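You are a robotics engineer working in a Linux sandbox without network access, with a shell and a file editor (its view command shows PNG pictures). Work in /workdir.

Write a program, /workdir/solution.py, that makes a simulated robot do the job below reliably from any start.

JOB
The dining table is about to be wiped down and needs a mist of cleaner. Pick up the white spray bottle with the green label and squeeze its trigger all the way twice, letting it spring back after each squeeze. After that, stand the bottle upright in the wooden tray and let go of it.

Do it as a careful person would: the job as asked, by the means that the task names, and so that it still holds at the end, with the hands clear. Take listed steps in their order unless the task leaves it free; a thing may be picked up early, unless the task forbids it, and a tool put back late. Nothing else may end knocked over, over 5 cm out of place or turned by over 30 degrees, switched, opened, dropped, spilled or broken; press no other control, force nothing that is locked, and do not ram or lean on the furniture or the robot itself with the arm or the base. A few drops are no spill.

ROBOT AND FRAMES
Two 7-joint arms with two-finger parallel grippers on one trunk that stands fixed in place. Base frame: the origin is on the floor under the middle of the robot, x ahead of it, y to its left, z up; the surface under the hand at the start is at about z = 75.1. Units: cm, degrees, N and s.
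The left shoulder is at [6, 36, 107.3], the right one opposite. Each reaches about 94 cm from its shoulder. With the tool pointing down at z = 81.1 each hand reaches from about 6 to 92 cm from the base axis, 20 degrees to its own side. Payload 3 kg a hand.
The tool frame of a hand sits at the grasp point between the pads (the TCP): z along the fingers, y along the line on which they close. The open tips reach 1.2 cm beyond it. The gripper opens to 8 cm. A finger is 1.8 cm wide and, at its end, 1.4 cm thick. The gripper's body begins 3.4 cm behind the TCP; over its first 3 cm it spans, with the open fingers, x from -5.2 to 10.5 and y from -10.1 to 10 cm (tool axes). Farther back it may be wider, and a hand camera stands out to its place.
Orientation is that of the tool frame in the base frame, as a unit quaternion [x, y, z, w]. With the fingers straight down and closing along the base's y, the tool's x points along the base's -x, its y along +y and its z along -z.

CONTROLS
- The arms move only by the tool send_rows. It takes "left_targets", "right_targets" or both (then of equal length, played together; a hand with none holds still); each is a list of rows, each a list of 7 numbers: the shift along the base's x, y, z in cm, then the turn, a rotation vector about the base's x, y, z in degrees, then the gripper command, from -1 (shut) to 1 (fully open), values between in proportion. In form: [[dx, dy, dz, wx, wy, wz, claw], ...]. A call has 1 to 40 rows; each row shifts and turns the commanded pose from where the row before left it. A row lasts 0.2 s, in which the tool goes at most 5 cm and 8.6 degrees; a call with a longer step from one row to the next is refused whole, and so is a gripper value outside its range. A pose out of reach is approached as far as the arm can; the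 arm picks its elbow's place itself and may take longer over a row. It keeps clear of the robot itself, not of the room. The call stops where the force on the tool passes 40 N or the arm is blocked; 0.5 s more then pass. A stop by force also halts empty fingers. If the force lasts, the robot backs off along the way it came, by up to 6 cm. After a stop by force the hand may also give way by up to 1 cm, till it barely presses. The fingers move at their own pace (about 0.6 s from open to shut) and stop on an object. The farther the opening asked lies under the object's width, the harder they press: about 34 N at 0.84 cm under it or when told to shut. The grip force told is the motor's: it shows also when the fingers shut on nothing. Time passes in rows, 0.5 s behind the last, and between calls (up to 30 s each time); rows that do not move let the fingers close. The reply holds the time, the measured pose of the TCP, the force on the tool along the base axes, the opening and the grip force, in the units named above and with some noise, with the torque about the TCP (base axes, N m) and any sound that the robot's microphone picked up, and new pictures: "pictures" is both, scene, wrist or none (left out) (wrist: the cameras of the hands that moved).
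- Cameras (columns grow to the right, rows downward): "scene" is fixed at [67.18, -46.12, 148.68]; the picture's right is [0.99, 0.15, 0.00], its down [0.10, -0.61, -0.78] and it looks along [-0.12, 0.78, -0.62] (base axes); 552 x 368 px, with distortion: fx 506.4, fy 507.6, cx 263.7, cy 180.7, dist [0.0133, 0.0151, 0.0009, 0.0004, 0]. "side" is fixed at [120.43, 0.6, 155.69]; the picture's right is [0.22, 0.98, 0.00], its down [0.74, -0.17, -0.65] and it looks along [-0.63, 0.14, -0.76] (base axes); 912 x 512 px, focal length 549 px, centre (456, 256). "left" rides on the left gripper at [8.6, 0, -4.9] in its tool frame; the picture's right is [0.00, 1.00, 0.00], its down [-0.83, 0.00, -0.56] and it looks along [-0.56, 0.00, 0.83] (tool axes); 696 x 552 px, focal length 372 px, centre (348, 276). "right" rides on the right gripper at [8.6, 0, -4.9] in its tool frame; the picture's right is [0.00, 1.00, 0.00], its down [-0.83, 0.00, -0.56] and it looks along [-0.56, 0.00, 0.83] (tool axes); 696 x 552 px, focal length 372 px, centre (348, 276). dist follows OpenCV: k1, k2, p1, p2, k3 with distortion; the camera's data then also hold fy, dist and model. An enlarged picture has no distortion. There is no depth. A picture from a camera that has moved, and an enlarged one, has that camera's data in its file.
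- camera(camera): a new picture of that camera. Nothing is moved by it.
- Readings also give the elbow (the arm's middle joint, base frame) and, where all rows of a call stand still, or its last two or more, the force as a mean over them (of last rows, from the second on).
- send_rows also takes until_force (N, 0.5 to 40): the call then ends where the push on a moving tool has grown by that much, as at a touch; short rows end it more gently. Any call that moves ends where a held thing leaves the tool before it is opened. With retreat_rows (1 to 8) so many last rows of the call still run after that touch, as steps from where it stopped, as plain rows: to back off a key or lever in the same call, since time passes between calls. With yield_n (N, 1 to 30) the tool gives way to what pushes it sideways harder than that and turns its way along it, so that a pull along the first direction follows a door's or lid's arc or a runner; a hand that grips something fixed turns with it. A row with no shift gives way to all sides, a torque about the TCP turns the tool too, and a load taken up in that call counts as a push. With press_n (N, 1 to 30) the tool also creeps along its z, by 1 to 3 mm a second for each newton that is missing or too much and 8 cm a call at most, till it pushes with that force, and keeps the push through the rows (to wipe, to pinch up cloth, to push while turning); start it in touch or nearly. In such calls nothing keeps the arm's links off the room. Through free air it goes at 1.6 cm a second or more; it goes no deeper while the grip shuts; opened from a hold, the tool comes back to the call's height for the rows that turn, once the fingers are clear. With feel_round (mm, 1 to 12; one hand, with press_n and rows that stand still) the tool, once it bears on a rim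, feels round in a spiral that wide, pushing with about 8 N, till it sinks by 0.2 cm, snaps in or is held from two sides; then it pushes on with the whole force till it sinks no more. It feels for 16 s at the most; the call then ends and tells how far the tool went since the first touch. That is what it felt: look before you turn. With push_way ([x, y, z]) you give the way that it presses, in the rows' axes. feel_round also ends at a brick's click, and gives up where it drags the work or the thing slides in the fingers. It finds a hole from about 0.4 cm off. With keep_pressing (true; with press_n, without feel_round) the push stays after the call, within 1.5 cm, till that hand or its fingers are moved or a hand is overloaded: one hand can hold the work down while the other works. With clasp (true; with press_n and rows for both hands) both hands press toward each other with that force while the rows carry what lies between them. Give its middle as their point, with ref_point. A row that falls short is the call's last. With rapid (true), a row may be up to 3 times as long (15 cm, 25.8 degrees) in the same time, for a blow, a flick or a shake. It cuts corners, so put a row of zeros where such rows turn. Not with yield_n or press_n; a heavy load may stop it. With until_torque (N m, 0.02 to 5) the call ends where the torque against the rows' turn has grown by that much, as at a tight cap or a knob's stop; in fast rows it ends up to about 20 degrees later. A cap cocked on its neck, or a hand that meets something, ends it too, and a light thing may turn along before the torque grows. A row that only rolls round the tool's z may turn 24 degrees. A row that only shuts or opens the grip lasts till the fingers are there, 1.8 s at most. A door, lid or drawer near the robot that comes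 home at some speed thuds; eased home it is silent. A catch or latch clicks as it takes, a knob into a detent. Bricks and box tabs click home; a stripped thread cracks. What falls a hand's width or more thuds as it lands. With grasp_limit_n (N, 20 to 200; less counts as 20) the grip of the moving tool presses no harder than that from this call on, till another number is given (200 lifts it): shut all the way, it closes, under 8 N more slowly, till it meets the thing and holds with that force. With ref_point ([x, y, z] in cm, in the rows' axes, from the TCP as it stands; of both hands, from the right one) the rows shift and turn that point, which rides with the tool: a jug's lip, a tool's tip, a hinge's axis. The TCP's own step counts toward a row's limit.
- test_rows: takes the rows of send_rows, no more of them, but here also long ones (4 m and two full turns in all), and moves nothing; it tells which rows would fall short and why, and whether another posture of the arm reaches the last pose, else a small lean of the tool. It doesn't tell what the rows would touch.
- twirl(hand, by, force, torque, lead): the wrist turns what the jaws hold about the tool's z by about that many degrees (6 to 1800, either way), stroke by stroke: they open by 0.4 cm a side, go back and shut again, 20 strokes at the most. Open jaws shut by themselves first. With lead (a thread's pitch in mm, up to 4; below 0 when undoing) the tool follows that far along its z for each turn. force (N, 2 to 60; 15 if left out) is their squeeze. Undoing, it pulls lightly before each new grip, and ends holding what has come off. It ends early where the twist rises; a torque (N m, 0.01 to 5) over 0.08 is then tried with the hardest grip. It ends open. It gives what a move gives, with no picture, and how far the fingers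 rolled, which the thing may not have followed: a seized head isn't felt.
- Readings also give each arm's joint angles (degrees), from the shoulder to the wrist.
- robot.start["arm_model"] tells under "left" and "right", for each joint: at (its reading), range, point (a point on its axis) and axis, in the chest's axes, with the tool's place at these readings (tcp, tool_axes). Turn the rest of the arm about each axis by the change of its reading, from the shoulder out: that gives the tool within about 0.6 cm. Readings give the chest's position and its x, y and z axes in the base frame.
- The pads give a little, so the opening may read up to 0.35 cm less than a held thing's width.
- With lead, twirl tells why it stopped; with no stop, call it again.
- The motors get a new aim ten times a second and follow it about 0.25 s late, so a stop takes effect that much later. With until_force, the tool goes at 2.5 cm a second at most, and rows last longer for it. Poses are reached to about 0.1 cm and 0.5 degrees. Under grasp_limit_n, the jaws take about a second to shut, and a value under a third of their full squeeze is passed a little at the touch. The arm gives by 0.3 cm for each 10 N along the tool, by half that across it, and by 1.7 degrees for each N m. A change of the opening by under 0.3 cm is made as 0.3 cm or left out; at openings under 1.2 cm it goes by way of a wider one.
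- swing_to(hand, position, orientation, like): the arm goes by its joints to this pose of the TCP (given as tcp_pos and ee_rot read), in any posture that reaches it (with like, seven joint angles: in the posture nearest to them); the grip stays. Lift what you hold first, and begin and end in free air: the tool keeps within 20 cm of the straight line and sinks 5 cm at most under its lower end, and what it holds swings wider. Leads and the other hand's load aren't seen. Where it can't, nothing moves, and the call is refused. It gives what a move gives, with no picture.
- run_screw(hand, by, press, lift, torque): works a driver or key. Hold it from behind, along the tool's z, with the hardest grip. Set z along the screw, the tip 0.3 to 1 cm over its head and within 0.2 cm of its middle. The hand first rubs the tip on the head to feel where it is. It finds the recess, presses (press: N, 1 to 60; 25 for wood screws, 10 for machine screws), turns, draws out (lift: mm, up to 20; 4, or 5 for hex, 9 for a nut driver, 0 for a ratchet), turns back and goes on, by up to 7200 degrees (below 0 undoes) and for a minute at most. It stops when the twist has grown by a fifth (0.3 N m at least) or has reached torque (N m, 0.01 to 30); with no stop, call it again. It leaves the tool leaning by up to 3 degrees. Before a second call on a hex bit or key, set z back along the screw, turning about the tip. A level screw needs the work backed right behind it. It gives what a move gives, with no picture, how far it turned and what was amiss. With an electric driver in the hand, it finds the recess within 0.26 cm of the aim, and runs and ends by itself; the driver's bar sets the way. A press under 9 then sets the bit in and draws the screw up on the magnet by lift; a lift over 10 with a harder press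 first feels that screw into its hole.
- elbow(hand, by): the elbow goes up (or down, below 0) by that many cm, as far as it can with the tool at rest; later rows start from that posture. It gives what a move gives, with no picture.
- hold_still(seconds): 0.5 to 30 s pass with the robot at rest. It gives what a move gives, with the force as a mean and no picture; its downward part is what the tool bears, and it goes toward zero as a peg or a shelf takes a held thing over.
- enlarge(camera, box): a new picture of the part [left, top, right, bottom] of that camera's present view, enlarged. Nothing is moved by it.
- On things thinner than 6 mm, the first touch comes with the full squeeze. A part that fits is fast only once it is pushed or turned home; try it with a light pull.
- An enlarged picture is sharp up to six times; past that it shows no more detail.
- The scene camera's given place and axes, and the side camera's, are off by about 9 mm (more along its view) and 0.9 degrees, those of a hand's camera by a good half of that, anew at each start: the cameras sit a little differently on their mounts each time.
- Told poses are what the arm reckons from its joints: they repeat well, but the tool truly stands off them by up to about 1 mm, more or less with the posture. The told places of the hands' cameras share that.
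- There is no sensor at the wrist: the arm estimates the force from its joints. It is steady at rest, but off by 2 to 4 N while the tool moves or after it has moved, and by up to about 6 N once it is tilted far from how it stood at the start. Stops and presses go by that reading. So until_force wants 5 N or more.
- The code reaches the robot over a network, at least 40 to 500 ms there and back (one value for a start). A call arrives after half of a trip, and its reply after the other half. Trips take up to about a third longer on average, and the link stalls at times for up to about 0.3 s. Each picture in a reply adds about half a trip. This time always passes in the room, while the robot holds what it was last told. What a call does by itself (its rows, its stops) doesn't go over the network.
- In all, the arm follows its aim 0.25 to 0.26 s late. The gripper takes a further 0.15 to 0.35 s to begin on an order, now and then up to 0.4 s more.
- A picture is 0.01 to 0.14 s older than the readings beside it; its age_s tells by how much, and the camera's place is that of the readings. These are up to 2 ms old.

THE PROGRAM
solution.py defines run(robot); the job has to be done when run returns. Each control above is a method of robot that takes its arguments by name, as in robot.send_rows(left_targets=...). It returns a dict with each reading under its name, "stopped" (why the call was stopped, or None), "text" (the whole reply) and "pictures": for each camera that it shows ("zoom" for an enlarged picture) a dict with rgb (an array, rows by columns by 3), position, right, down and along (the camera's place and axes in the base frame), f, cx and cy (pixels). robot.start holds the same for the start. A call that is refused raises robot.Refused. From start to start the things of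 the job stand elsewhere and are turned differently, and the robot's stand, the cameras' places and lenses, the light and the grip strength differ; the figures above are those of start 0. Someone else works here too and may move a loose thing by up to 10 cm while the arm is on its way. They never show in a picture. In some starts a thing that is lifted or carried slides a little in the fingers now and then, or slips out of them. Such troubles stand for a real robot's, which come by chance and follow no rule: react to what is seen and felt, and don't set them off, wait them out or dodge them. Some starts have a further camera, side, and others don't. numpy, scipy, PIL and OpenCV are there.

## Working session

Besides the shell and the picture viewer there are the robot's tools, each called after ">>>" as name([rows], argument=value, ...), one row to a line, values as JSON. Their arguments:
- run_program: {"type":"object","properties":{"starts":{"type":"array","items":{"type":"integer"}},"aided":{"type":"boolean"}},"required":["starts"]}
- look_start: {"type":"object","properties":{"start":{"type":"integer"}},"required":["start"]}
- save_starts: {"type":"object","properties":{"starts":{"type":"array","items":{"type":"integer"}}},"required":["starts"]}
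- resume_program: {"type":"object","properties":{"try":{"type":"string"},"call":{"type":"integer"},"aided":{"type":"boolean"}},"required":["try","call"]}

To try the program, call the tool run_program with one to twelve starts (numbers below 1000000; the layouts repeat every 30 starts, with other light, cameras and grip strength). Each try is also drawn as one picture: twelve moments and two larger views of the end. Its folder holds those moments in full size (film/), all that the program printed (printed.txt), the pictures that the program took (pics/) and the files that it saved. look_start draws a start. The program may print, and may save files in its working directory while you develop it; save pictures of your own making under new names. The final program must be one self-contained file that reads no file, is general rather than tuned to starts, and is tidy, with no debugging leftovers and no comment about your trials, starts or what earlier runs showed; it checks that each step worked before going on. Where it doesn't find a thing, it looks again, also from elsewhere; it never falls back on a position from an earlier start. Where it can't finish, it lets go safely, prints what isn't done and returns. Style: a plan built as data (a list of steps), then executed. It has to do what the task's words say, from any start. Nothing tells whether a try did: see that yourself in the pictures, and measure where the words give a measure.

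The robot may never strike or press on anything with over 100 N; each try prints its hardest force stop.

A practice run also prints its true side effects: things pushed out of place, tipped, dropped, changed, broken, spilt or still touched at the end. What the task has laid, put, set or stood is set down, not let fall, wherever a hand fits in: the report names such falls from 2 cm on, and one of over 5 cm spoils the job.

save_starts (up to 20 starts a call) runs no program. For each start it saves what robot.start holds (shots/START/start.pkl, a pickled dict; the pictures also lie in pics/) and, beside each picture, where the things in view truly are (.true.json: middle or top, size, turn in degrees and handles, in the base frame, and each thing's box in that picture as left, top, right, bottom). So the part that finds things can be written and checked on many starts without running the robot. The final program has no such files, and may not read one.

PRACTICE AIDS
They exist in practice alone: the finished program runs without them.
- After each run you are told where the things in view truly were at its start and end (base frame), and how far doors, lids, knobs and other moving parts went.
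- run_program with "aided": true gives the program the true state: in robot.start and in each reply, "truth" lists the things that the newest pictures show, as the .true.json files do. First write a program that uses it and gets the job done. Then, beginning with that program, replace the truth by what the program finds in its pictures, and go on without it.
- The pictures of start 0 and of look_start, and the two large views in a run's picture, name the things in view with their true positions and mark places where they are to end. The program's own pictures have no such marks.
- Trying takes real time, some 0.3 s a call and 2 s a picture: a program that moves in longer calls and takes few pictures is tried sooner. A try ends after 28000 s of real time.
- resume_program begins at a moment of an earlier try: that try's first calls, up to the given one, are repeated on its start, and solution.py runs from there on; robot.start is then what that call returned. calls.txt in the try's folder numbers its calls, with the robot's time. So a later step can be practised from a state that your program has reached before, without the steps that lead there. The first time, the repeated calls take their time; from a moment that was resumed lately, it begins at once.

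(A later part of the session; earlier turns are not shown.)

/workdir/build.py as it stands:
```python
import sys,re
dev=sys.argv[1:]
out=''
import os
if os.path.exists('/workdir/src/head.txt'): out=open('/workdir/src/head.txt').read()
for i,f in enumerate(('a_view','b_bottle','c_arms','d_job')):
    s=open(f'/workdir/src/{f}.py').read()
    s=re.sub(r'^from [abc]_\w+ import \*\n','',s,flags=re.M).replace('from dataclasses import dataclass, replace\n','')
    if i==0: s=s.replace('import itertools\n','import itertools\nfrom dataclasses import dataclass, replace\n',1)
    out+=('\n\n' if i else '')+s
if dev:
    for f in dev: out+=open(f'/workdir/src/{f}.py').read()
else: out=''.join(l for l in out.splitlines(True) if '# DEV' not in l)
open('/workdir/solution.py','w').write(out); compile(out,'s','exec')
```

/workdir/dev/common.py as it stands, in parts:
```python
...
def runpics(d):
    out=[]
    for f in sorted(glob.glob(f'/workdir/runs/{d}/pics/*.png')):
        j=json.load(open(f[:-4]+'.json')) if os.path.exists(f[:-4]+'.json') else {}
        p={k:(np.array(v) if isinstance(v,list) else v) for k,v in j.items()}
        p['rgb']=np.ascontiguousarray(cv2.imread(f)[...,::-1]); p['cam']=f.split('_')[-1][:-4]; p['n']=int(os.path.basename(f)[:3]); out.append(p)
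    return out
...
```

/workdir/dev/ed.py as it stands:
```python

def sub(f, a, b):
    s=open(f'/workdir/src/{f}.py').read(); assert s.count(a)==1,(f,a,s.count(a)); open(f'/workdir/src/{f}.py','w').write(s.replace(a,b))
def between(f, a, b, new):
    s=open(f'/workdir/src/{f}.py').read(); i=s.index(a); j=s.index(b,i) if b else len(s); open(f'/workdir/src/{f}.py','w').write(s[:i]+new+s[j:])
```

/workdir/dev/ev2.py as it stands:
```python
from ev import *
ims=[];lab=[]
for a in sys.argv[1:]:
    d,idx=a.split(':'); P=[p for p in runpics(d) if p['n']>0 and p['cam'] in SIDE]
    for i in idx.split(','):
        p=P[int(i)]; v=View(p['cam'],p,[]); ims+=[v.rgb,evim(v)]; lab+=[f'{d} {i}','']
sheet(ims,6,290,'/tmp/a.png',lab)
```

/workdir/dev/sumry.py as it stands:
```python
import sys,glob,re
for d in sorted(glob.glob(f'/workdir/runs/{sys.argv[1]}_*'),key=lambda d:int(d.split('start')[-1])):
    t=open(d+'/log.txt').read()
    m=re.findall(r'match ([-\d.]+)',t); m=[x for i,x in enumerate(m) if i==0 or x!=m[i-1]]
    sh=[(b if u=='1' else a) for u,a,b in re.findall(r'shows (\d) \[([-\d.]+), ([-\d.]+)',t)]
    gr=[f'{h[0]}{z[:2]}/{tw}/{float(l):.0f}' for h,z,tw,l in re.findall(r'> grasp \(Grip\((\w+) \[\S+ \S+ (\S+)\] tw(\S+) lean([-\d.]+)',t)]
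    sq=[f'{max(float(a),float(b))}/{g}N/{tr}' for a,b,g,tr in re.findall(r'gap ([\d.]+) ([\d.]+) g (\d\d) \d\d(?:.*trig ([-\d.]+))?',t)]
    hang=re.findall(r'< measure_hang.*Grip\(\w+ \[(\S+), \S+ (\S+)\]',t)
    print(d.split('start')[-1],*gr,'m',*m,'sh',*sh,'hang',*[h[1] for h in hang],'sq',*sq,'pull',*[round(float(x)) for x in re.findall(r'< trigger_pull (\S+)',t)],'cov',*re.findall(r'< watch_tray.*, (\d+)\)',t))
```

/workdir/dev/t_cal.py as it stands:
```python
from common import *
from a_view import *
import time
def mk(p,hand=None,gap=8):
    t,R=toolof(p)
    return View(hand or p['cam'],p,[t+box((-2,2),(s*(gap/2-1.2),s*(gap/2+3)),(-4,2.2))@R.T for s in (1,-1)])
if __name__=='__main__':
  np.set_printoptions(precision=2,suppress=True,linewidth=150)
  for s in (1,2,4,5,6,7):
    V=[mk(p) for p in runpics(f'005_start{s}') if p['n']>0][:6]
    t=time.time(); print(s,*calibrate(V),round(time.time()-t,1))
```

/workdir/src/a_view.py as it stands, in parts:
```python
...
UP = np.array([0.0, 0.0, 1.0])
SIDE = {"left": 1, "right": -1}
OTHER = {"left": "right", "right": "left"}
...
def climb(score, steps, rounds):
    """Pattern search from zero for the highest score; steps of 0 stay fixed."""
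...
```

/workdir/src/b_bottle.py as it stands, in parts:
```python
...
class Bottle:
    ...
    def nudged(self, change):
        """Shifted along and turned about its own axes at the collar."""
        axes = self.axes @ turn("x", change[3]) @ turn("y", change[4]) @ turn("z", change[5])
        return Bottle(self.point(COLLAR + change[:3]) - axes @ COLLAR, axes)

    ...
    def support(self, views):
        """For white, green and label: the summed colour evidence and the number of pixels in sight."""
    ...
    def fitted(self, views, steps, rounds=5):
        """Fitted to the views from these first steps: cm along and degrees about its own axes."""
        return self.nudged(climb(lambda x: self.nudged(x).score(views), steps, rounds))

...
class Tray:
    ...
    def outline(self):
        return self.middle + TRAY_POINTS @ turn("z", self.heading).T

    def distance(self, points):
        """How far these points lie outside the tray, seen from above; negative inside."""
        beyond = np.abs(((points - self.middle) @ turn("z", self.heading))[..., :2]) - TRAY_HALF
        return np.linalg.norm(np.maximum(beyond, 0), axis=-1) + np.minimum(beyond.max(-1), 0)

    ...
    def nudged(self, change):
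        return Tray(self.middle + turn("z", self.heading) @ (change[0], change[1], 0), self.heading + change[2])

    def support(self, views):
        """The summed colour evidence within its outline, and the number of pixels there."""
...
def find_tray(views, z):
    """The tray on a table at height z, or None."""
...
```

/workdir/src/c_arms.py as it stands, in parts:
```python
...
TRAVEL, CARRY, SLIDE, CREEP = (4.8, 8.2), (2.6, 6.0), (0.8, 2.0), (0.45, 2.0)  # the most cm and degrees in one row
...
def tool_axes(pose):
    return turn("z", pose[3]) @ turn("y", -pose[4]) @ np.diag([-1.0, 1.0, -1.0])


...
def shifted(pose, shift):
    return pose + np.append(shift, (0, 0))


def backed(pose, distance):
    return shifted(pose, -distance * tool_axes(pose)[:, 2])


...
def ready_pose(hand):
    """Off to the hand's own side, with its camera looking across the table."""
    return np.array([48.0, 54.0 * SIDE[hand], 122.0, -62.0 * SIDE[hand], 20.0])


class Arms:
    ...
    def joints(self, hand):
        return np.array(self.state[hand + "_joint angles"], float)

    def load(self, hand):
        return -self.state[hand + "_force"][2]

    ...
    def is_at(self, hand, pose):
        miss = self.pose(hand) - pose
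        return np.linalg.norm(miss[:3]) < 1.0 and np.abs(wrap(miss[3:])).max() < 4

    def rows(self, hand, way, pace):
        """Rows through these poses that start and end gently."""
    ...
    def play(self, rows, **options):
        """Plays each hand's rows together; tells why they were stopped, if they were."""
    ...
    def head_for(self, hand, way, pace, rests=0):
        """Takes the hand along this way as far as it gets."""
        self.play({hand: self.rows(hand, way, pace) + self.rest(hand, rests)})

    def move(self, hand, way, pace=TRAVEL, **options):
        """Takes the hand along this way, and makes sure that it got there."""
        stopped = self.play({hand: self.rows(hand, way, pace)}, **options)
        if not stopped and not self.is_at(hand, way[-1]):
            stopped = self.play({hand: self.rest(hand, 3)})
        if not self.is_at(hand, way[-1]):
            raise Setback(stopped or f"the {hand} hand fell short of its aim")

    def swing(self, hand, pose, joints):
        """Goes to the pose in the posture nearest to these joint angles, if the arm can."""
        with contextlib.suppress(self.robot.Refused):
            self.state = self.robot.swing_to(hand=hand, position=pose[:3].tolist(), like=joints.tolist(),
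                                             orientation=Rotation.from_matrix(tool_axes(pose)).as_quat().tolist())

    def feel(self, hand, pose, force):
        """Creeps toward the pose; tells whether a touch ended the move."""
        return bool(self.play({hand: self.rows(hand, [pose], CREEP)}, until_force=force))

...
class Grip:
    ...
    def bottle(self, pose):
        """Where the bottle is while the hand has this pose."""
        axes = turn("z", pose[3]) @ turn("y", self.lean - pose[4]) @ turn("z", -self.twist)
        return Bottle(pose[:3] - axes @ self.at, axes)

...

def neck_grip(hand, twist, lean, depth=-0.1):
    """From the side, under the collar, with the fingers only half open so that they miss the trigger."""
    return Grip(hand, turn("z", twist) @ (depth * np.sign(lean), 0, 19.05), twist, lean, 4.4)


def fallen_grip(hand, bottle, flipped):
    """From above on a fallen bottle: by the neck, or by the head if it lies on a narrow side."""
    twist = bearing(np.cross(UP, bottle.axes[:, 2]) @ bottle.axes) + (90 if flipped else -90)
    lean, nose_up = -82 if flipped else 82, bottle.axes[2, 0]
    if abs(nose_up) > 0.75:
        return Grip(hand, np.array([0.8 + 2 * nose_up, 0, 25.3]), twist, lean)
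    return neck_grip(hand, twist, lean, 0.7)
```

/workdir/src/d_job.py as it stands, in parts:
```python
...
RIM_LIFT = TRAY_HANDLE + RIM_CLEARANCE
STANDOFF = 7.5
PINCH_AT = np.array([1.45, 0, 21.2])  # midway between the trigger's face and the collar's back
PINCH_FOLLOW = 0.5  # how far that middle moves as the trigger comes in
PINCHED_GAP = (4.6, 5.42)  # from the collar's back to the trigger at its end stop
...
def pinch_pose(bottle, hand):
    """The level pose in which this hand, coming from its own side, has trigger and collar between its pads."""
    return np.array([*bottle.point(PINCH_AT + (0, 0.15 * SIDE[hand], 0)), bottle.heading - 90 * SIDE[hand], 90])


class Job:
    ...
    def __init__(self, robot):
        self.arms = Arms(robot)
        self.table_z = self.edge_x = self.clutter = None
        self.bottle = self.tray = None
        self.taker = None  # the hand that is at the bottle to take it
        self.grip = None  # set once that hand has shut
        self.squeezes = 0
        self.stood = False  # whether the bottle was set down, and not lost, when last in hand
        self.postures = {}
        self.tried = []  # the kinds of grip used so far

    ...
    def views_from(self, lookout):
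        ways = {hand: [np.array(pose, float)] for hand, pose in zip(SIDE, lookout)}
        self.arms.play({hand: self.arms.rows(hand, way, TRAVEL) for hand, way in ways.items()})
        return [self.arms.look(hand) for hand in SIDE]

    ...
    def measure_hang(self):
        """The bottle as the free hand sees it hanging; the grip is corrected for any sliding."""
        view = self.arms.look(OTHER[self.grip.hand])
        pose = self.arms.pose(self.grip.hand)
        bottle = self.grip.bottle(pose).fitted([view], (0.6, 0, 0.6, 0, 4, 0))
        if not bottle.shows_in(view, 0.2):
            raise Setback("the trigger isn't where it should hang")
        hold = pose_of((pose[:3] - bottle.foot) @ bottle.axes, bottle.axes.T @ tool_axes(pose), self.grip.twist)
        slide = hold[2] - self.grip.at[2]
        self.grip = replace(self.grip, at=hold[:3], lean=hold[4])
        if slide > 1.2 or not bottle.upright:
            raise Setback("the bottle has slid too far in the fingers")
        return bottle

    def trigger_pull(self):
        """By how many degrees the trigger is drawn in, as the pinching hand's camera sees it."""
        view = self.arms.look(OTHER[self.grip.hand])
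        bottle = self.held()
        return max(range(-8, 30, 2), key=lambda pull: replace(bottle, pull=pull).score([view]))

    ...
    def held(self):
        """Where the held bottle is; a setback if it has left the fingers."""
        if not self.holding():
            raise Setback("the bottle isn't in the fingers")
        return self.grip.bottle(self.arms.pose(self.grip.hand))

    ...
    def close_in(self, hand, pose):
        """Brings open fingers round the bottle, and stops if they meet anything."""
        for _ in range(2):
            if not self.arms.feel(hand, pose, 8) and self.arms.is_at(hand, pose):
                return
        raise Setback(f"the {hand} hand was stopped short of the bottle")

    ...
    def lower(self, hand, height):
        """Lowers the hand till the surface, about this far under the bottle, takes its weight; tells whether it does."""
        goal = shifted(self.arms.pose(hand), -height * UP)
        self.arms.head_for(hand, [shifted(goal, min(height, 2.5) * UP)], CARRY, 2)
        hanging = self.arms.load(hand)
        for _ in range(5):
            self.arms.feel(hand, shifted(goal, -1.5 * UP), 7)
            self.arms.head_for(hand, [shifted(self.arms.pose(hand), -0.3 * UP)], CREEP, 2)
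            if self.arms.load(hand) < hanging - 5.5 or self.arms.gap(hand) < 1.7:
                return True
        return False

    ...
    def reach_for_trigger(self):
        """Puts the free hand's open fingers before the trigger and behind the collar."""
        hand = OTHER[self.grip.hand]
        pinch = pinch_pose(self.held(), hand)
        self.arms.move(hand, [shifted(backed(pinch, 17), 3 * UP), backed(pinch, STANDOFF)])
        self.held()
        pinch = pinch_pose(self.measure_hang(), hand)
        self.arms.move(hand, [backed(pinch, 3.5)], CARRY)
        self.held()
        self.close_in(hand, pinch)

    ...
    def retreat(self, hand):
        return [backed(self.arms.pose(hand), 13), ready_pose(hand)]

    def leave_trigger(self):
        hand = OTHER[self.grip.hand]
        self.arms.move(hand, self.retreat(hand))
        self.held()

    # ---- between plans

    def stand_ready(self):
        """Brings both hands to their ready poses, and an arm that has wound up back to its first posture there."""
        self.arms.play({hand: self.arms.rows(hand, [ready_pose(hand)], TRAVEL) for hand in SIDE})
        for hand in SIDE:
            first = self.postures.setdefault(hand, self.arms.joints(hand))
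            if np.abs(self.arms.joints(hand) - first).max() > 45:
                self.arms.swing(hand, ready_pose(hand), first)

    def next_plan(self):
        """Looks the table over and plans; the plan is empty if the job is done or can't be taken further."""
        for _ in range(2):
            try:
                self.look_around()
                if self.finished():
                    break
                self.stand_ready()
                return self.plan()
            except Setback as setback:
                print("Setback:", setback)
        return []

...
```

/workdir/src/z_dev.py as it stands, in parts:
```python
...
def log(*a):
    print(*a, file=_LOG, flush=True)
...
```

```bash
cd /workdir; python3 - <<'E'
import sys; sys.path.insert(0,'dev')
from ed import *
between('c_arms','    def swing(self','    def feel(','''    def travel(self, poses):
        """Takes both hands to poses in free air; an arm that has wound itself up swings back to an easy posture."""
        poses = dict(zip(SIDE, np.array(poses, float)))
        if self.play({hand: self.rows(hand, [pose], TRAVEL) for hand, pose in poses.items()}):
            return
        for hand, pose in poses.items():
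            easy = list(self.robot.start[hand + "_joint angles"])
            if not self.is_at(hand, pose) or np.abs(self.joints(hand) - easy)[:5:2].max() > 75:
                with contextlib.suppress(self.robot.Refused):
                    orientation = Rotation.from_matrix(tool_axes(pose)).as_quat().tolist()
                    self.state = self.robot.swing_to(hand=hand, position=pose[:3].tolist(), orientation=orientation,
                                                     like=easy)

''')
sub('d_job','''        ways = {hand: [np.array(pose, float)] for hand, pose in zip(SIDE, lookout)}
        self.arms.play({hand: self.arms.rows(hand, way, TRAVEL) for hand, way in ways.items()})
''','''        self.arms.travel(lookout)
''')
between('d_job','    def stand_ready(self','    def next_plan(','')
sub('d_job','self.stand_ready()','self.arms.travel([ready_pose(hand) for hand in SIDE])')
sub('d_job','        self.postures = {}\n','')
sub('d_job','''            if not self.arms.feel(hand, pose, 8) and self.arms.is_at(hand, pose):
                return
        raise''','''            if not self.arms.feel(hand, pose, 8):
                break
        if not self.arms.is_at(hand, pose):
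            raise''')
sub('d_job','''        slide = hold[2] - self.grip.at[2]
''','')
sub('d_job','if slide > 1.2 or','if hold[2] > HIGHEST_HOLD or')
sub('d_job','STANDOFF = 7.5\n','STANDOFF = 7.5\nHIGHEST_HOLD = 26.3  # above this height on the bottle, only the fingertips have its head\n')
sub('d_job','''        self.arms.move(hand, self.retreat(hand))
        self.held()
''','''        self.arms.move(hand, [backed(self.arms.pose(hand), STANDOFF)], CARRY)
        self.measure_hang()
        self.arms.move(hand, self.retreat(hand))
        self.held()
''')
sub('d_job','''        return [backed(self.arms.pose(hand), 13), ready_pose(hand)]''','''        """The pinching hand's way back from the trigger."""
        pose = self.arms.pose(hand)
        ahead = (self.arms.pose(OTHER[hand]) - pose)[:3] @ tool_axes(pose)[:, 2]
        return [backed(pose, max(13 - ahead, 0)), ready_pose(hand)]''')
sub('d_job','''        self.held()
        pinch = pinch_pose(self.measure_hang(), hand)''','''        pinch = pinch_pose(self.measure_hang(), hand)''')
sub('d_job','bottle = self.grip.bottle(pose).fitted(','bottle = self.held().fitted(')
sub('d_job','''        goal = shifted(self.arms.pose(hand), -height * UP)
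        self.arms.head_for(hand, [shifted(goal, min(height, 2.5) * UP)], CARRY, 2)
        hanging = self.arms.load(hand)
        for _ in range(5):
            self.arms.feel(hand, shifted(goal, -1.5 * UP), 7)''','''        start = self.arms.pose(hand)
        self.arms.head_for(hand, [shifted(start, -np.clip(height - 2.5, 0, 1) * UP)], CARRY, 2)
        hanging = self.arms.load(hand)
        for _ in range(5):
            self.arms.feel(hand, shifted(start, -(height + 1.5) * UP), 7)''')
sub('c_arms','def neck_grip(hand, twist, lean, depth=-0.1):','def neck_grip(hand, twist, lean):')
sub('c_arms','(depth * np.sign','(0.5 * np.sign')
sub('c_arms','neck_grip(hand, twist, lean, 0.7)','neck_grip(hand, twist, lean)')
E
python3 build.py z_dev z_scn; python3 dev/lint.py
```

```text
unused time
unused json
```

>>> run_program(starts=[45,37,42], aided=true)

```text
start 45: the program ran to its end; ended at 113 s after 70 calls; force stops 0; side effects: none; picture: runs/016_start45/film.png
truly, at the start (base frame, cm): spray bottle middle [63.6, -14.9, 88.6], turned -71.0 degrees; spray bottle trigger middle [62.4, -11.4, 97.6], turned to -0.0 degrees (shut 0.0, open 20.0); wooden tray middle [58.5, 30.8, 78.2], turned -62.0 degrees
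truly, at the end (base frame, cm): spray bottle middle [60.3, 24.7, 89.5], turned -144.0 degrees; spray bottle trigger middle [63.2, 26.9, 98.5], turned to -0.0 degrees (shut 0.0, open 20.0); wooden tray middle [58.7, 30.5, 78.2], turned -62.0 degrees
truly, parts that move: spray bottle trigger turns from 0 (shut) to 20 (open) degrees: -0 at the start, -0 to 20 on the way, -0 at the end
H
Setback: toppled
Done: the trigger was squeezed twice and the bottle stands in the tray.

start 37: the program ran to its end; ended at 121 s after 68 calls; force stops 0; side effects: none; picture: runs/016_start37/film.png
truly, at the start (base frame, cm): spray bottle middle [72.8, -0.6, 88.6], turned 128.0 degrees; spray bottle trigger middle [75.0, -3.5, 97.6], turned to -0.0 degrees (shut 0.0, open 20.0); wooden tray middle [65.8, 29.5, 78.2], turned -16.0 degrees
truly, at the end (base frame, cm): spray bottle middle [65.5, 27.7, 89.5], turned -180.0 degrees; spray bottle trigger middle [69.2, 27.8, 98.5], turned to -0.0 degrees (shut 0.0, open 20.0); wooden tray middle [65.8, 29.5, 78.2], turned -16.0 degrees
truly, parts that move: spray bottle trigger turns from 0 (shut) to 20 (open) degrees: -0 at the start, -0 to 20 on the way, -0 at the end
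E
Done: the trigger was squeezed twice and the bottle stands in the tray.

start 42: the program ran to its end; ended at 198 s after 112 calls; force stops 0; side effects: none; picture: runs/016_start42/film.png
truly, at the start (base frame, cm): spray bottle middle [54.3, -13.8, 88.6], turned -128.0 degrees; spray bottle trigger middle [56.5, -10.9, 97.6], turned to -0.0 degrees (shut 0.0, open 20.0); wooden tray middle [68.1, 26.0, 78.2], turned -90.0 degrees
truly, at the end (base frame, cm): spray bottle middle [68.6, 16.2, 89.5], turned -150.0 degrees; spray bottle trigger middle [71.8, 18.0, 98.5], turned to -0.0 degrees (shut 0.0, open 20.0); wooden tray middle [68.1, 26.0, 78.2], turned -90.0 degrees
truly, parts that move: spray bottle trigger turns from 0 (shut) to 20 (open) degrees: -0 at the start, -0 to 20 on the way, -0 at the end
G
Setback: the bottle isn't in the fingers
Setback: stopped in row 7 (left hand): the held thing left the tool; the commanded pose is now the measured one
Setback: the bottle isn't in the fingers
Done: the trigger was squeezed twice and the bottle stands in the tray.
```

```bash
cd /workdir; cat > src/head.txt <<'E'
"""Mists the table with the spray bottle, then stands the bottle in the wooden tray.

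The hand cameras find bottle and tray by fitting their shapes to the colours in the pictures. One hand lifts the
bottle by its head; the other pinches the trigger toward the collar and lets it spring back, twice. The job is
planned as a list of steps, each of which checks its own outcome. After a setback the hands let go safely, look
again, and what is left is planned anew.
"""
E
python3 build.py z_dev; python3 dev/lint.py
```

```text
unused time
unused json
```

>>> run_program(starts=[46,47,48,49,50,51,52,53,54,55,56,57], aided=true)

```text
start 46: the program ran to its end; ended at 129 s after 91 calls; force stops 0; side effects: none; picture: runs/017_start46/film.png
truly, at the start (base frame, cm): spray bottle middle [63.1, -18.7, 88.6], turned 41.0 degrees; spray bottle trigger middle [60.3, -21.1, 97.6], turned to -0.0 degrees (shut 0.0, open 20.0); wooden tray middle [72.4, 23.2, 78.2], turned -168.0 degrees; dirty fork middle [62.0, -46.8, 76.2], turned -8.0 degrees
truly, at the end (base frame, cm): spray bottle middle [64.3, 15.0, 89.5], turned -166.0 degrees; spray bottle trigger middle [67.9, 15.9, 98.5], turned to -0.0 degrees (shut 0.0, open 20.0); wooden tray middle [72.4, 23.2, 78.2], turned -169.0 degrees
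truly, parts that move: spray bottle trigger turns from 0 (shut) to 20 (open) degrees: -0 at the start, -0 to 20 on the way, -0 at the end
Setback: stopped in row 8 (right hand): the held thing left the tool; the commanded pose is now the measured one
Setback: no place for the bottle is in reach of this grip
Done: the trigger was squeezed twice and the bottle stands in the tray.

start 47: the program ran to its end; ended at 240 s after 126 calls; force stops 0; side effects: none; picture: runs/017_start47/film.png
truly, at the start (base frame, cm): spray bottle middle [54.5, 1.5, 88.6], turned -46.0 degrees; spray bottle trigger middle [52.0, 4.1, 97.6], turned to -0.0 degrees (shut 0.0, open 20.0); wooden tray middle [70.0, 25.5, 78.2], turned 0.0 degrees
truly, at the end (base frame, cm): spray bottle middle [70.5, 25.1, 89.5], turned 180.0 degrees; spray bottle trigger middle [74.2, 25.0, 98.5], turned to -0.0 degrees (shut 0.0, open 20.0); wooden tray middle [70.1, 26.7, 78.2], turned 2.0 degrees
truly, parts that move: spray bottle trigger turns from 0 (shut) to 20 (open) degrees: -0 at the start, -0 to 20 on the way, -0 at the end
Setback: the bottle isn't in the fingers
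Setback: stopped in row 6 (right hand): the held thing left the tool; the commanded pose is now the measured one
Setback: the right hand fell short of its aim
Done: the trigger was squeezed twice and the bottle stands in the tray.

start 48: the program ran to its end; ended at 80 s after 49 calls; force stops 0; side effects: none; picture: runs/017_start48/film.png
truly, at the start (base frame, cm): spray bottle middle [70.1, -14.0, 88.6], turned 141.0 degrees; spray bottle trigger middle [73.0, -16.3, 97.6], turned to -0.0 degrees (shut 0.0, open 20.0); wooden tray middle [66.2, 29.4, 78.2], turned 73.0 degrees; dirty fork middle [57.0, -35.3, 76.2], turned -8.0 degrees
truly, at the end (base frame, cm): spray bottle middle [67.3, 29.9, 89.5], turned 180.0 degrees; spray bottle trigger middle [71.0, 29.9, 98.5], turned to -0.0 degrees (shut 0.0, open 20.0); wooden tray middle [66.2, 29.4, 78.2], turned 73.0 degrees
truly, parts that move: spray bottle trigger turns from 0 (shut) to 20 (open) degrees: -0 at the start, -0 to 20 on the way, -0 at the end
Done: the trigger was squeezed twice and the bottle stands in the tray.

start 49: the program ran to its end; ended at 88 s after 48 calls; force stops 0; side effects: none; picture: runs/017_start49/film.png
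truly, at the start (base frame, cm): spray bottle middle [74.0, 7.6, 88.6], turned -11.0 degrees; spray bottle trigger middle [70.4, 8.3, 97.6], turned to -0.0 degrees (shut 0.0, open 20.0); wooden tray middle [68.6, 35.0, 78.2], turned 5.0 degrees
truly, at the end (base frame, cm): spray bottle middle [69.2, 33.0, 89.5], turned -180.0 degrees; spray bottle trigger middle [72.9, 33.1, 98.5], turned to -0.0 degrees (shut 0.0, open 20.0); wooden tray middle [68.6, 35.0, 78.2], turned 5.0 degrees
truly, parts that move: spray bottle trigger turns from 0 (shut) to 20 (open) degrees: -0 at the start, -0 to 20 on the way, -0 at the end
Done: the trigger was squeezed twice and the bottle stands in the tray.

start 50: the program ran to its end; ended at 93 s after 48 calls; force stops 0; side effects: none; picture: runs/017_start50/film.png
truly, at the start (base frame, cm): spray bottle middle [75.4, -13.0, 88.6], turned 38.0 degrees; spray bottle trigger middle [72.5, -15.3, 97.6], turned to -0.0 degrees (shut 0.0, open 20.0); wooden tray middle [60.4, 27.5, 78.2], turned 115.0 degrees
truly, at the end (base frame, cm): spray bottle middle [58.7, 17.7, 89.5], turned 120.0 degrees; spray bottle trigger middle [60.5, 14.5, 98.5], turned to -0.0 degrees (shut 0.0, open 20.0); wooden tray middle [60.4, 27.5, 78.2], turned 115.0 degrees
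truly, parts that move: spray bottle trigger turns from 0 (shut) to 20 (open) degrees: -0 at the start, -0 to 20 on the way, -0 at the end
Done: the trigger was squeezed twice and the bottle stands in the tray.

start 51: the program ran to its end; ended at 82 s after 49 calls; force stops 0; side effects: none; picture: runs/017_start51/film.png
truly, at the start (base frame, cm): spray bottle middle [56.6, -0.5, 88.6], turned -77.0 degrees; spray bottle trigger middle [55.8, 3.1, 97.6], turned to -0.0 degrees (shut 0.0, open 20.0); wooden tray middle [71.7, 35.9, 78.2], turned 141.0 degrees
truly, at the end (base frame, cm): spray bottle middle [72.4, 35.8, 89.5], turned 180.0 degrees; spray bottle trigger middle [76.0, 35.8, 98.5], turned to -0.0 degrees (shut 0.0, open 20.0); wooden tray middle [71.7, 35.9, 78.2], turned 141.0 degrees
truly, parts that move: spray bottle trigger turns from 0 (shut) to 20 (open) degrees: -0 at the start, -0 to 20 on the way, -0 at the end
Done: the trigger was squeezed twice and the bottle stands in the tray.

start 52: the program ran to its end; ended at 123 s after 65 calls; force stops 0; side effects: none; picture: runs/017_start52/film.png
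truly, at the start (base frame, cm): spray bottle middle [51.0, 6.1, 88.6], turned 131.0 degrees; spray bottle trigger middle [53.4, 3.3, 97.6], turned to -0.0 degrees (shut 0.0, open 20.0); wooden tray middle [62.3, 33.2, 78.2], turned 8.0 degrees
truly, at the end (base frame, cm): spray bottle middle [62.6, 31.7, 89.5], turned -180.0 degrees; spray bottle trigger middle [66.3, 31.7, 98.5], turned to -0.0 degrees (shut 0.0, open 20.0); wooden tray middle [62.3, 33.2, 78.2], turned 8.0 degrees
truly, parts that move: spray bottle trigger turns from 0 (shut) to 20 (open) degrees: -0 at the start, -0 to 20 on the way, -0 at the end
Setback: stopped in row 6 (left hand): the held thing left the tool; the commanded pose is now the measured one
Done: the trigger was squeezed twice and the bottle stands in the tray.

start 53: the program ran to its end; ended at 73 s after 48 calls; force stops 0; side effects: none; picture: runs/017_start53/film.png
truly, at the start (base frame, cm): spray bottle middle [44.4, -13.9, 88.6], turned 93.0 degrees; spray bottle trigger middle [44.6, -17.6, 97.6], turned to -0.0 degrees (shut 0.0, open 20.0); wooden tray middle [59.4, 17.6, 78.2], turned 21.0 degrees; dirty fork middle [49.0, -52.5, 76.2], turned -8.0 degrees
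truly, at the end (base frame, cm): spray bottle middle [60.3, 15.5, 89.5], turned -180.0 degrees; spray bottle trigger middle [64.0, 15.5, 98.5], turned to -0.0 degrees (shut 0.0, open 20.0); wooden tray middle [59.4, 17.6, 78.2], turned 21.0 degrees
truly, parts that move: spray bottle trigger turns from 0 (shut) to 20 (open) degrees: -0 at the start, -0 to 20 on the way, -0 at the end
Done: the trigger was squeezed twice and the bottle stands in the tray.

start 54: the program ran to its end; ended at 257 s after 144 calls; force stops 0; side effects: none; picture: runs/017_start54/film.png
truly, at the start (base frame, cm): spray bottle middle [74.3, -8.7, 88.6], turned -84.0 degrees; spray bottle trigger middle [73.9, -5.0, 97.6], turned to -0.0 degrees (shut 0.0, open 20.0); wooden tray middle [79.0, 27.2, 78.2], turned -93.0 degrees
truly, at the end (base frame, cm): spray bottle middle [79.3, 25.1, 89.5], turned -180.0 degrees; spray bottle trigger middle [83.0, 25.1, 98.5], turned to -0.0 degrees (shut 0.0, open 20.0); wooden tray middle [79.0, 27.2, 78.2], turned -93.0 degrees
truly, parts that move: spray bottle trigger turns from 0 (shut) to 20 (open) degrees: -0 at the start, -0 to 20 on the way, -0 at the end
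Setback: the bottle isn't in the fingers
Setback: the bottle has slid too far in the fingers
Setback: the bottle isn't in the fingers
Setback: the bottle isn't in the fingers
Done: the trigger was squeezed twice and the bottle stands in the tray.

start 55: the program ran to its end; ended at 80 s after 49 calls; force stops 0; side effects: none; picture: runs/017_start55/film.png
truly, at the start (base frame, cm): spray bottle middle [85.6, -23.3, 88.6], turned -134.0 degrees; spray bottle trigger middle [88.1, -20.7, 97.6], turned to -0.0 degrees (shut 0.0, open 20.0); wooden tray middle [71.9, 18.1, 78.2], turned 71.0 degrees; dirty fork middle [62.0, -48.1, 76.2], turned -8.0 degrees
truly, at the end (base frame, cm): spray bottle middle [70.5, 12.7, 89.5], turned -165.0 degrees; spray bottle trigger middle [74.1, 13.7, 98.5], turned to -0.0 degrees (shut 0.0, open 20.0); wooden tray middle [71.9, 18.1, 78.2], turned 71.0 degrees
truly, parts that move: spray bottle trigger turns from 0 (shut) to 20 (open) degrees: -0 at the start, -0 to 20 on the way, -0 at the end
Done: the trigger was squeezed twice and the bottle stands in the tray.

start 56: the program ran to its end; ended at 106 s after 67 calls; force stops 0; side effects: none; picture: runs/017_start56/film.png
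truly, at the start (base frame, cm): spray bottle middle [73.7, -6.3, 88.6], turned -121.0 degrees; spray bottle trigger middle [75.6, -3.2, 97.6], turned to -0.0 degrees (shut 0.0, open 20.0); wooden tray middle [65.8, 34.0, 78.2], turned -19.0 degrees; dirty fork middle [57.0, -43.0, 76.2], turned -8.0 degrees
truly, at the end (base frame, cm): spray bottle middle [67.5, 31.1, 89.5], turned 180.0 degrees; spray bottle trigger middle [71.1, 31.1, 98.5], turned to -0.0 degrees (shut 0.0, open 20.0); wooden tray middle [65.8, 34.0, 78.2], turned -19.0 degrees
truly, parts that move: spray bottle trigger turns from 0 (shut) to 20 (open) degrees: -0 at the start, -0 to 20 on the way, -0 at the end
Done: the trigger was squeezed twice and the bottle stands in the tray.

start 57: the program ran to its end; ended at 83 s after 48 calls; force stops 0; side effects: none; picture: runs/017_start57/film.png
truly, at the start (base frame, cm): spray bottle middle [50.7, -14.1, 88.6], turned -1.0 degrees; spray bottle trigger middle [47.1, -14.1, 97.6], turned to -0.0 degrees (shut 0.0, open 20.0); wooden tray middle [62.2, 23.6, 78.2], turned 156.0 degrees
truly, at the end (base frame, cm): spray bottle middle [63.4, 21.0, 89.5], turned 180.0 degrees; spray bottle trigger middle [67.1, 21.0, 98.5], turned to -0.0 degrees (shut 0.0, open 20.0); wooden tray middle [62.2, 23.6, 78.2], turned 156.0 degrees
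truly, parts that move: spray bottle trigger turns from 0 (shut) to 20 (open) degrees: -0 at the start, -0 to 20 on the way, -0 at the end
Done: the trigger was squeezed twice and the bottle stands in the tray.
```

```bash
cd /workdir; python3 dev/sumry.py 017 | sed 's/ m .* hang/ hang/; s/ cov.*//' ; for s in 46 47 54; do echo == $s; ./lg2 017_start$s 175 | grep -B3 -A3 SETBACK | sed 's/F \[[^ ]* \[[^ ]* //; s/ g [0-9]* [0-9]* //' ; done
```

```text
46 r25/180/0 r25/180/0 l25/0/0 hang 24.9 24.92 sq 5.32/39N/20.0 5.32/40N/20.0 pull 20 -2 20 -2
47 l25/0/0 r19/-270/82 r19/-270/82 l25/0/0 hang 24.92 24.95 sq 5.28/37N/20.0 5.3/37N/20.0 pull 20 0 20 0
48 l25/0/15 hang 25.33 25.31 sq 5.28/41N/20.0 5.3/41N/20.0 pull 20 0 20 0
49 l25/0/0 hang 25.06 25.09 sq 5.28/45N/20.0 5.3/45N/20.0 pull 20 0 20 0
50 r25/180/0 hang 25.26 25.32 sq 5.26/34N/20.0 5.19/34N/20.0 pull 20 2 20 0
51 l25/180/0 hang 24.9 24.92 sq 5.32/30N/20.0 5.32/30N/20.0 pull 22 0 20 0
52 l25/0/0 l25/0/0 hang 25.0 25.0 sq 5.28/45N/20.0 5.3/44N/20.0 pull 20 0 20 -2
53 r25/180/0 hang 25.03 25.02 sq 4.92/27N/20.0 5.37/26N/20.0 pull 20 0 22 0
54 r25/0/0 l25/0/0 l25/0/0 l25/0/15 l25/0/15 l25/180/-15 hang 25.44 25.45 sq 5.26/40N/20.0 5.29/40N/20.0 pull 22 0 22 0
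55 r25/0/15 hang 25.16 25.21 sq 5.32/33N/20.0 5.31/33N/20.0 pull 18 -2 18 -2
56 r25/0/0 l25/0/0 hang 24.93 24.94 sq 5.31/34N/20.0 5.28/34N/20.0 pull 20 0 20 0
57 l25/0/0 hang 25.12 25.17 sq 5.27/30N/20.0 5.3/30N/20.0 pull 20 0 22 2
== 46
   28.4 r[63.3,-18.7,103.8] n4 gap 8.01 2.42 B[63.2,-18.7,92.3] h-139 t0
> carry ((8.8,[78,-14,75.1],15),5.5)
   30.4 r[66.9,-17.5,103.8] n28 gap 8.01 0.0 B[66,-17.6,88.6] h-119 t1 STOP 8 (right hand): the held thing left the tool; the commanded pose is 
< SETBACK carry STOP 8 (right hand): the held thing left the tool; the commanded pose is now the measured one
   32.5 r[66.9,-17.5,103.8] n1 gap 8.01 8.01 B[65.8,-17.3,88.6] h-119 t0
   34.1 r[66.9,-17.4,111.3] n5 gap 8.01 8.01 B[65.8,-17.3,88.6] h-119 t0
< look_around None (Bottle(mid [65.89,-17.26,88.59] h-118.9 t0.0),Tray([72.3,23.3] 12),75.1,52,664)
--
> carry ((10.2,[61.8,15,76],14.9),3.7)
   83.0 r[61.8,15,104.7] n17 gap 8.01 2.42 B[61.9,15.2,93.2] h15 t1
> carry (None,3.7)
< SETBACK carry no place for the bottle is in reach of this grip
   86.0 r[63.8,15,104.6] n3 gap 8.01 2.42 B[64,15.1,93.1] h15 t1
   87.6 r[63.8,15,103.6] n5 gap 8.01 2.42 B[64,15.2,92.1] h15 t1
   90.1 r[63.8,15,101] n12 gap 8.01 2.42 B[64.1,15.1,89.5] h15 t1 STOP 10 (right hand): force
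== 47
   31.9 l[54.7,1.4,103.8] n4 gap 2.39 8.0 B[54.6,1.5,92.3] h135 t0
> carry ((9.3,[72,0,75.1],0),5.5)
   40.7 l[72.1,-0.1,105.6] n40 gap 0.0 8.0 B[90.2,0.9,81.3] h-64 t84 STOP 40 (left hand): the held thing left the tool; the commanded pose is now
< SETBACK carry the bottle isn't in the fingers
   43.0 l[72.1,-0.1,105.6] n1 gap 8.0 8.0 B[90,5.7,77.8] h-86 t91
   44.8 l[72.1,-0.1,113] n5 gap 8.0 8.0 B[90,5.7,77.8] h-86 t91
< look_around None (Bottle(mid [89.8,5.99,77.98] h-86.0 t90.0),Tray([70,26.7] 2),75.1,48.4,642)
--
   118.5 r[72.6,-7,77.5] n1 gap 7.96 3.0 B[67.4,-8.8,77.8] h-74 t91
> stand_up (0)
   121.7 r[74,-6.6,84.7] n18 gap 7.96 0.0 B[68.3,-8.4,77.9] h-74 t91 STOP 6 (right hand): the held thing left the tool; the commanded pose is now
< SETBACK stand_up STOP 6 (right hand): the held thing left the tool; the commanded pose is now the measured one
   123.8 r[74,-6.6,84.7] n1 gap 7.96 4.45 B[68.4,-8.5,77.8] h-74 t91
   126.9 r[72.2,-7.2,109.7] n12 gap 7.96 4.45 B[68.4,-8.5,77.8] h-74 t91
< look_around None (Bottle(mid [68.12,-8.31,77.98] h-73.5 t90.0),Tray([70,26.7] 2),75.1,48.4,642)
--
> stand_up (0)
   158.9 r[63.8,-9.7,94.7] n17 gap 7.96 3.0 B[63.6,-10,89.3] h-72 t3 right hand out of reach,approached as far as the arm can: row 15 (row 15: jo
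   160.2 r[63.8,-9.6,94.7] n3 gap 7.96 3.0 B[63.6,-9.9,89.3] h-72 t3
< SETBACK stand_up the right hand fell short of its aim
   163.3 r[63.8,-9.6,94.7] n5 gap 7.96 3.0 B[63.6,-9.9,89.3] h-72 t3
   164.9 r[63.8,-9.6,94.1] n8 gap 7.96 3.0 B[63.6,-9.9,88.7] h-72 t2 STOP 5 (right hand): force
   166.6 r[63.8,-9.6,94] n5 gap 7.96 3.0 B[63.5,-9.9,88.7] h-72 t2
== 54
> reach_for_trigger ()
   103.1 r[69.3,-11.9,102.2] n13 gap 2.38 7.99 B[70.2,-4,91.6] h-15 t0
> measure_hang ()
< SETBACK measure_hang the bottle has slid too far in the fingers
< SETBACK reach_for_trigger the bottle has slid too far in the fingers
   105.4 r[69.4,-11.7,102.1] n1 gap 2.38 7.99 B[70.2,-4,91.6] h-15 t0
   111.6 l[70,-4,105.4] n5 gap 2.38 7.99 B[70.3,-3.9,91.1] h-15 t1
   114.2 l[70,-4,102.9] n11 gap 2.38 7.99 B[70.2,-4,88.6] h-15 t0 STOP 9 (left hand): force
--
   146.1 l[70,-3.9,104.2] n4 gap 2.39 7.99 B[70.3,-3.9,92.3] h-15 t0
> carry ((6.3,[72,-6,75.1],0),5.5)
   148.2 l[72,-6,106] n5 gap 0.0 7.99 B[72.4,-8.6,88.8] h1 t11 STOP 5 (left hand): the held thing left the tool; the commanded pose is now the 
< SETBACK carry the bottle isn't in the fingers
   150.8 l[72,-6,106] n1 gap 7.97 7.99 B[72.2,-6.3,88.6] h0 t1
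   152.6 l[70.1,-6,113.2] n5 gap 7.97 7.99 B[72.2,-6,88.6] h0 t0
< look_around None (Bottle(mid [72,-6.06,88.61] h0.7 t0.0),Tray([79,27.1] 87),75.1,46.1,565)
```

```bash
cd /workdir; ./lg2 017_start53 175 | sed -n '/reach_for_trigger/,/leave_trigger/p'; python3 - <<'E'
import glob,re
R=[]
for f in glob.glob('runs/0*/log.txt'):
    if int(f[5:8])<6: continue
    L=open(f).read().split('\n')
    for i,l in enumerate(L):
        if l.startswith('> squeeze'):
            m=re.search(r'gap ([\d.]+) ([\d.]+) g (\d+) (\d+).*trig ([-\d.]+)(.*)',L[i+1])
            if m: R.append((max(float(m[1]),float(m[2])),int(m[3]),float(m[5]),'click' in m[6],f[5:-8]))
R.sort(); print(len(R),sum(r[3] for r in R)); print(R[:6]); print(R[-8:]); print([r for r in R if not r[3]][:8]); print([r for r in R if r[2]<19.9]); print(sorted(R,key=lambda r:r[1])[:6])
E
./lg 017_start46 | grep -e '< watch_tray' -e '< look_around'
```

```text
> reach_for_trigger ()
   35.6 l[73.4,1.6,101.8] n16 F [-1,1,2] [1,1,-8] gap 7.99 2.41 g 0 27  B[72.2,-6.1,94.1] h0 t0
> measure_hang ()
< measure_hang Bottle(mid [72.03,-6.05,94.05] h-0.1 t0.3) Grip(right [-0.1,-0,25.03] tw180 lean-0.3)
   37.3 l[73.5,-2.4,101.8] n4 F [-2,1,2] [1,1,-8] gap 7.99 2.41 g 0 27  B[72.3,-6.1,94.1] h0 t0
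   39.9 l[73.5,-6,101.7] n10 F [-1,1,2] [1,1,-8] gap 7.99 2.41 g 0 27  B[72.3,-6.1,94.1] h0 t0
> squeeze ()
   41.5 l[73,-6,101.5] n5 F [-3,2,-1] [3,-0,2] gap 4.92 2.41 g 27 27  B[72.8,-6.1,94.6] h0 t3 trig 20.0 heard: click
> trigger_pull ()
< trigger_pull 20 
   43.2 l[73.7,-6,102.4] n5 F [-2,-0,-2] [1,1,-4] gap 7.99 2.41 g 0 27  B[72,-6.1,94.2] h0 t1
> trigger_pull ()
< trigger_pull 0 
> squeeze ()
   45.0 l[73.1,-6,102.4] n5 F [-5,-1,1] [4,1,-3] gap 5.37 2.41 g 26 28  B[72.4,-6.1,94.3] h0 t0 trig 20.0 heard: click
> trigger_pull ()
< trigger_pull 22 
   46.8 l[73.7,-5.8,101.9] n5 F [-3,0,4] [1,0,-7] gap 7.96 2.41 g 0 27  B[72,-6.1,94.1] h0 t1
> trigger_pull ()
< trigger_pull 0 
> leave_trigger ()
120 119
[(4.92, 27, 20.0, True, '017_start53'), (5.08, 33, 20.0, True, '008_start9'), (5.14, 33, 20.0, True, '008_start9'), (5.19, 34, 20.0, True, '017_start50'), (5.24, 32, 20.0, True, '016_start45'), (5.25, 25, 20.0, True, '011_start33')]
[(5.32, 43, 20.0, True, '006_start13'), (5.32, 43, 20.0, True, '006_start13'), (5.33, 26, 20.0, True, '015_start34'), (5.33, 28, 20.0, True, '008_start15'), (5.33, 30, 20.0, True, '007_start4'), (5.34, 34, 20.0, True, '011_start26'), (5.37, 26, 20.0, True, '017_start53'), (6.33, 36, 0.8, False, '014_start7')]
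[(6.33, 36, 0.8, False, '014_start7')]
[(6.33, 36, 0.8, False, '014_start7')]
[(5.28, 20, 20.0, True, '010_start22'), (5.29, 20, 20.0, True, '010_start22'), (5.29, 24, 20.0, True, '011_start33'), (5.25, 25, 20.0, True, '011_start33'), (5.31, 26, 20.0, True, '015_start34'), (5.33, 26, 20.0, True, '015_start34')]
< look_around None (Bottle(mid [63.3,-18.66,88.59] h-139.7 t0.0),Tray([72.5,23.2] 12),75.1,52,664)
< watch_tray None (Tray([72.5,23.2] 12),90)
< look_around None (Bottle(mid [65.89,-17.26,88.59] h-118.9 t0.0),Tray([72.3,23.3] 12),75.1,52,664)
< watch_tray None (Tray([72.3,23.3] 12),93)
< watch_tray None (Tray([72.3,23.3] 12),93)
< watch_tray None (Tray([77.2,24] 11),69)
< watch_tray None (Tray([77.2,24] 11),69)
< look_around None (Bottle(mid [64.04,14.91,89.49] h13.7 t0.0),Tray([72.5,23.4] 11),75.1,52,664)
< watch_tray None (Tray([72.5,23.4] 11),87)
< watch_tray None (Tray([72.5,23.4] 11),90)
< look_around None (Bottle(mid [64.07,14.88,89.49] h12.9 t0.0),Tray([72.5,23.4] 11),75.1,52,664)
```

```bash
cd /workdir; grep -n -e PIC -e '< watch_tray' runs/017_start46/log.txt | awk '/PIC/{i++} /watch/{print i-2, i-1, $0}' | cut -c1-80; cat dev/ev.py | head -50
```

```text
7 8 27:< watch_tray None (Tray([72.5, 23.2] 12), 90)
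12 13 58:< watch_tray None (Tray([72.3, 23.3] 12), 93)
20 21 100:< watch_tray None (Tray([72.3, 23.3] 12), 93)
22 23 106:< watch_tray None (Tray([77.2, 24.0] 11), 69)
24 25 114:< watch_tray None (Tray([77.2, 24.0] 11), 69)
29 30 140:< watch_tray None (Tray([72.5, 23.4] 11), 87)
31 32 147:< watch_tray None (Tray([72.5, 23.4] 11), 90)
from t_cal import *
def evim(v):
    o=np.zeros_like(v.rgb); c=lambda a:(np.clip(a,0,1)*255).astype(np.uint8)
    o[...,0]=c(v.tan); o[...,1]=c(v.green); o[...,2]=c(v.white); o[v.clear==0]=70
    return o
if __name__=='__main__':
    ims=[];lab=[]
    for a in sys.argv[1:]:
        d,idx=a.split(':'); P=[p for p in runpics(d) if p['n']>0 and p['cam'] in SIDE]
        for i in idx.split(','):
            v=mk(P[int(i)]); ims+=[v.rgb,evim(v)]; lab+=[f'{d} {i}','']
    sheet(ims,6,320,'/tmp/a.png',lab)
```

```bash
cd /workdir/dev; python3 ev2.py 017_start46:22,23,20
```

```text
(no output)
```

View /tmp/a.png

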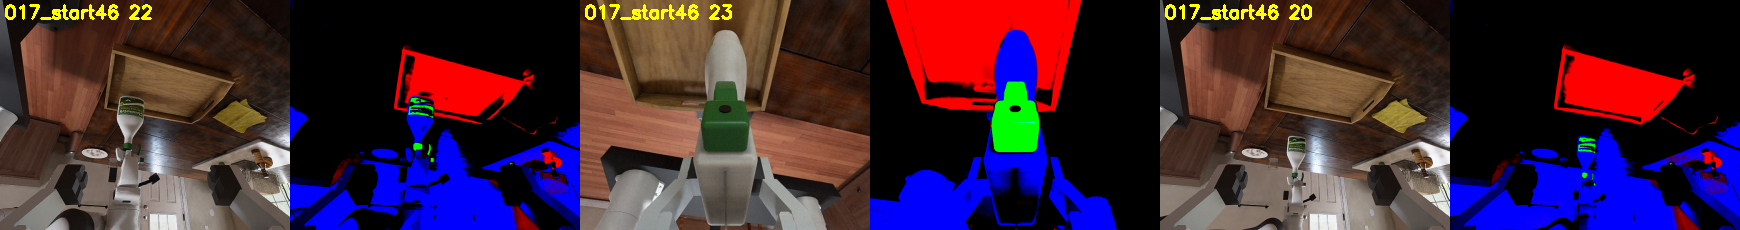

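```bash
cd /workdir/dev; grep -n -A12 'def mk' *.py | head -30; cat > t_tray.py <<'E'
from ev import *
from b_bottle import *
import glob,re
from multiprocessing import Pool
def fit(views,rough,power):
    w=[(rough.support([v])[1]+3000)**-power for v in views]
    return rough.nudged(climb(lambda x: sum(k*rough.nudged(x).support([v])[0] for k,v in zip(w,views)),(1.5,1.5,3),3))
def one(d):
    cv2.setNumThreads(1)
    name=d.split('/')[-1]; P=[p for p in runpics(name) if p['n']>0 and p['cam'] in SIDE]; i=0; T=None; out=[]; step=''
    for l in open(d+'/log.txt'):
        if 'PIC' in l:
            i+=1; m=re.search(r'T\[(\S+), (\S+)\] (\S+)',l)
            if m: T=Tray(np.array([float(m[1]),float(m[2]),75.1]),float(m[3]))
        if l.startswith('> ') and 'watch' not in l: step=l.split()[1]
        if '< watch_tray' in l:
            views=[mk(p) for p in P[i-2:i]]; t=find_tray(views,75.1)
            if not t: out.append((name,i,step,-1,-1,0,0,find_tray.cover)); continue
            t2=fit(views,t,1)
            e=lambda t: round(float(T.distance(t.outline()).max()),1)
            al=lambda t,T: all(t.support([v])[0]>=T.support([v])[0] for v in views)
            det=np.mean([al(t2,T.nudged((6*np.cos(a),6*np.sin(a),0))) for a in np.arange(8)*np.pi/4])
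            out.append((name,i,step,e(t),e(t2),al(t2,T),det,round(find_tray.cover,2)))
    return out
if __name__=='__main__':
    R=sum(Pool(4).map(one,glob.glob('/workdir/runs/01[017]_*')),[])
    print(len(R),'none',sum(r[3]<0 for r in R)); G=[r for r in R if r[3]>=0]
    for k in (3,4): print(np.percentile([r[k] for r in G],[50,90,100]))
    print('det',np.mean([r[6] for r in G]))
    for r in R:
        if r[3]<0 or max(r[3:5])>2.3: print(r)
E
nproc; time python3 t_tray.py
```

```text
t_cal.py:4:def mk(p,hand=None,gap=8):
t_cal.py-5-    t,R=toolof(p)
t_cal.py-6-    return View(hand or p['cam'],p,[t+box((-2,2),(s*(gap/2-1.2),s*(gap/2+3)),(-4,2.2))@R.T for s in (1,-1)])
t_cal.py-7-if __name__=='__main__':
t_cal.py-8-  np.set_printoptions(precision=2,suppress=True,linewidth=150)
t_cal.py-9-  for s in (1,2,4,5,6,7):
t_cal.py-10-    V=[mk(p) for p in runpics(f'005_start{s}') if p['n']>0][:6]
t_cal.py-11-    t=time.time(); print(s,*calibrate(V),round(time.time()-t,1))
2
125 none 3
[ 1.   2.  18.2]
[ 1.   2.2 18.2]
det 0.9651639344262295
('011_start32', 14, 'grasp', -1, -1, 0, 0, 0.42011040449142456)
('017_start48', 9, 'grasp', 5.9, 5.9, True, np.float64(1.0), 0.84)
('017_start48', 19, 'carry', 0.6, 2.8, False, np.float64(1.0), 0.81)
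('010_start18', 9, 'pick_up', 4.4, 4.4, True, np.float64(1.0), 0.8)
('011_start37', 9, 'grasp', 3.0, 3.4, True, np.float64(0.875), 0.66)
('010_start22', 9, 'pick_up', 15.5, 15.5, False, np.float64(0.5), 0.68)
('010_start22', 14, 'pick_up', -1, -1, 0, 0, 0.39382097125053406)
('010_start22', 19, 'pick_up', -1, -1, 0, 0, 0.39449113607406616)
('010_start22', 31, 'leave_trigger', 1.9, 2.4, True, np.float64(0.875), 0.7)
('011_start26', 14, 'grasp', 4.6, 1.6, True, np.float64(1.0), 0.68)
('010_start21', 9, 'pick_up', 15.5, 15.5, False, np.float64(1.0), 0.58)
('017_start51', 9, 'grasp', 3.6, 3.1, False, np.float64(1.0), 0.55)
('011_start36', 9, 'grasp', 18.2, 18.2, False, np.float64(0.125), 0.77)
('011_start29', 18, 'carry', 4.9, 0.3, False, np.float64(1.0), 0.88)
('017_start46', 9, 'grasp', 2.5, 2.7, False, np.float64(1.0), 0.89)
('017_start46', 24, 'carry', 5.7, 5.4, False, np.float64(0.875), 0.68)
('017_start46', 26, 'make_safe', 6.4, 5.6, False, np.float64(0.875), 0.68)
real	0m22.084s
user	0m40.969s
sys	0m1.384s
```

```bash
cd /workdir/dev; python3 ev2.py 017_start48:7,8 010_start18:7,8 011_start36:7,8
```

```text
(no output)
```

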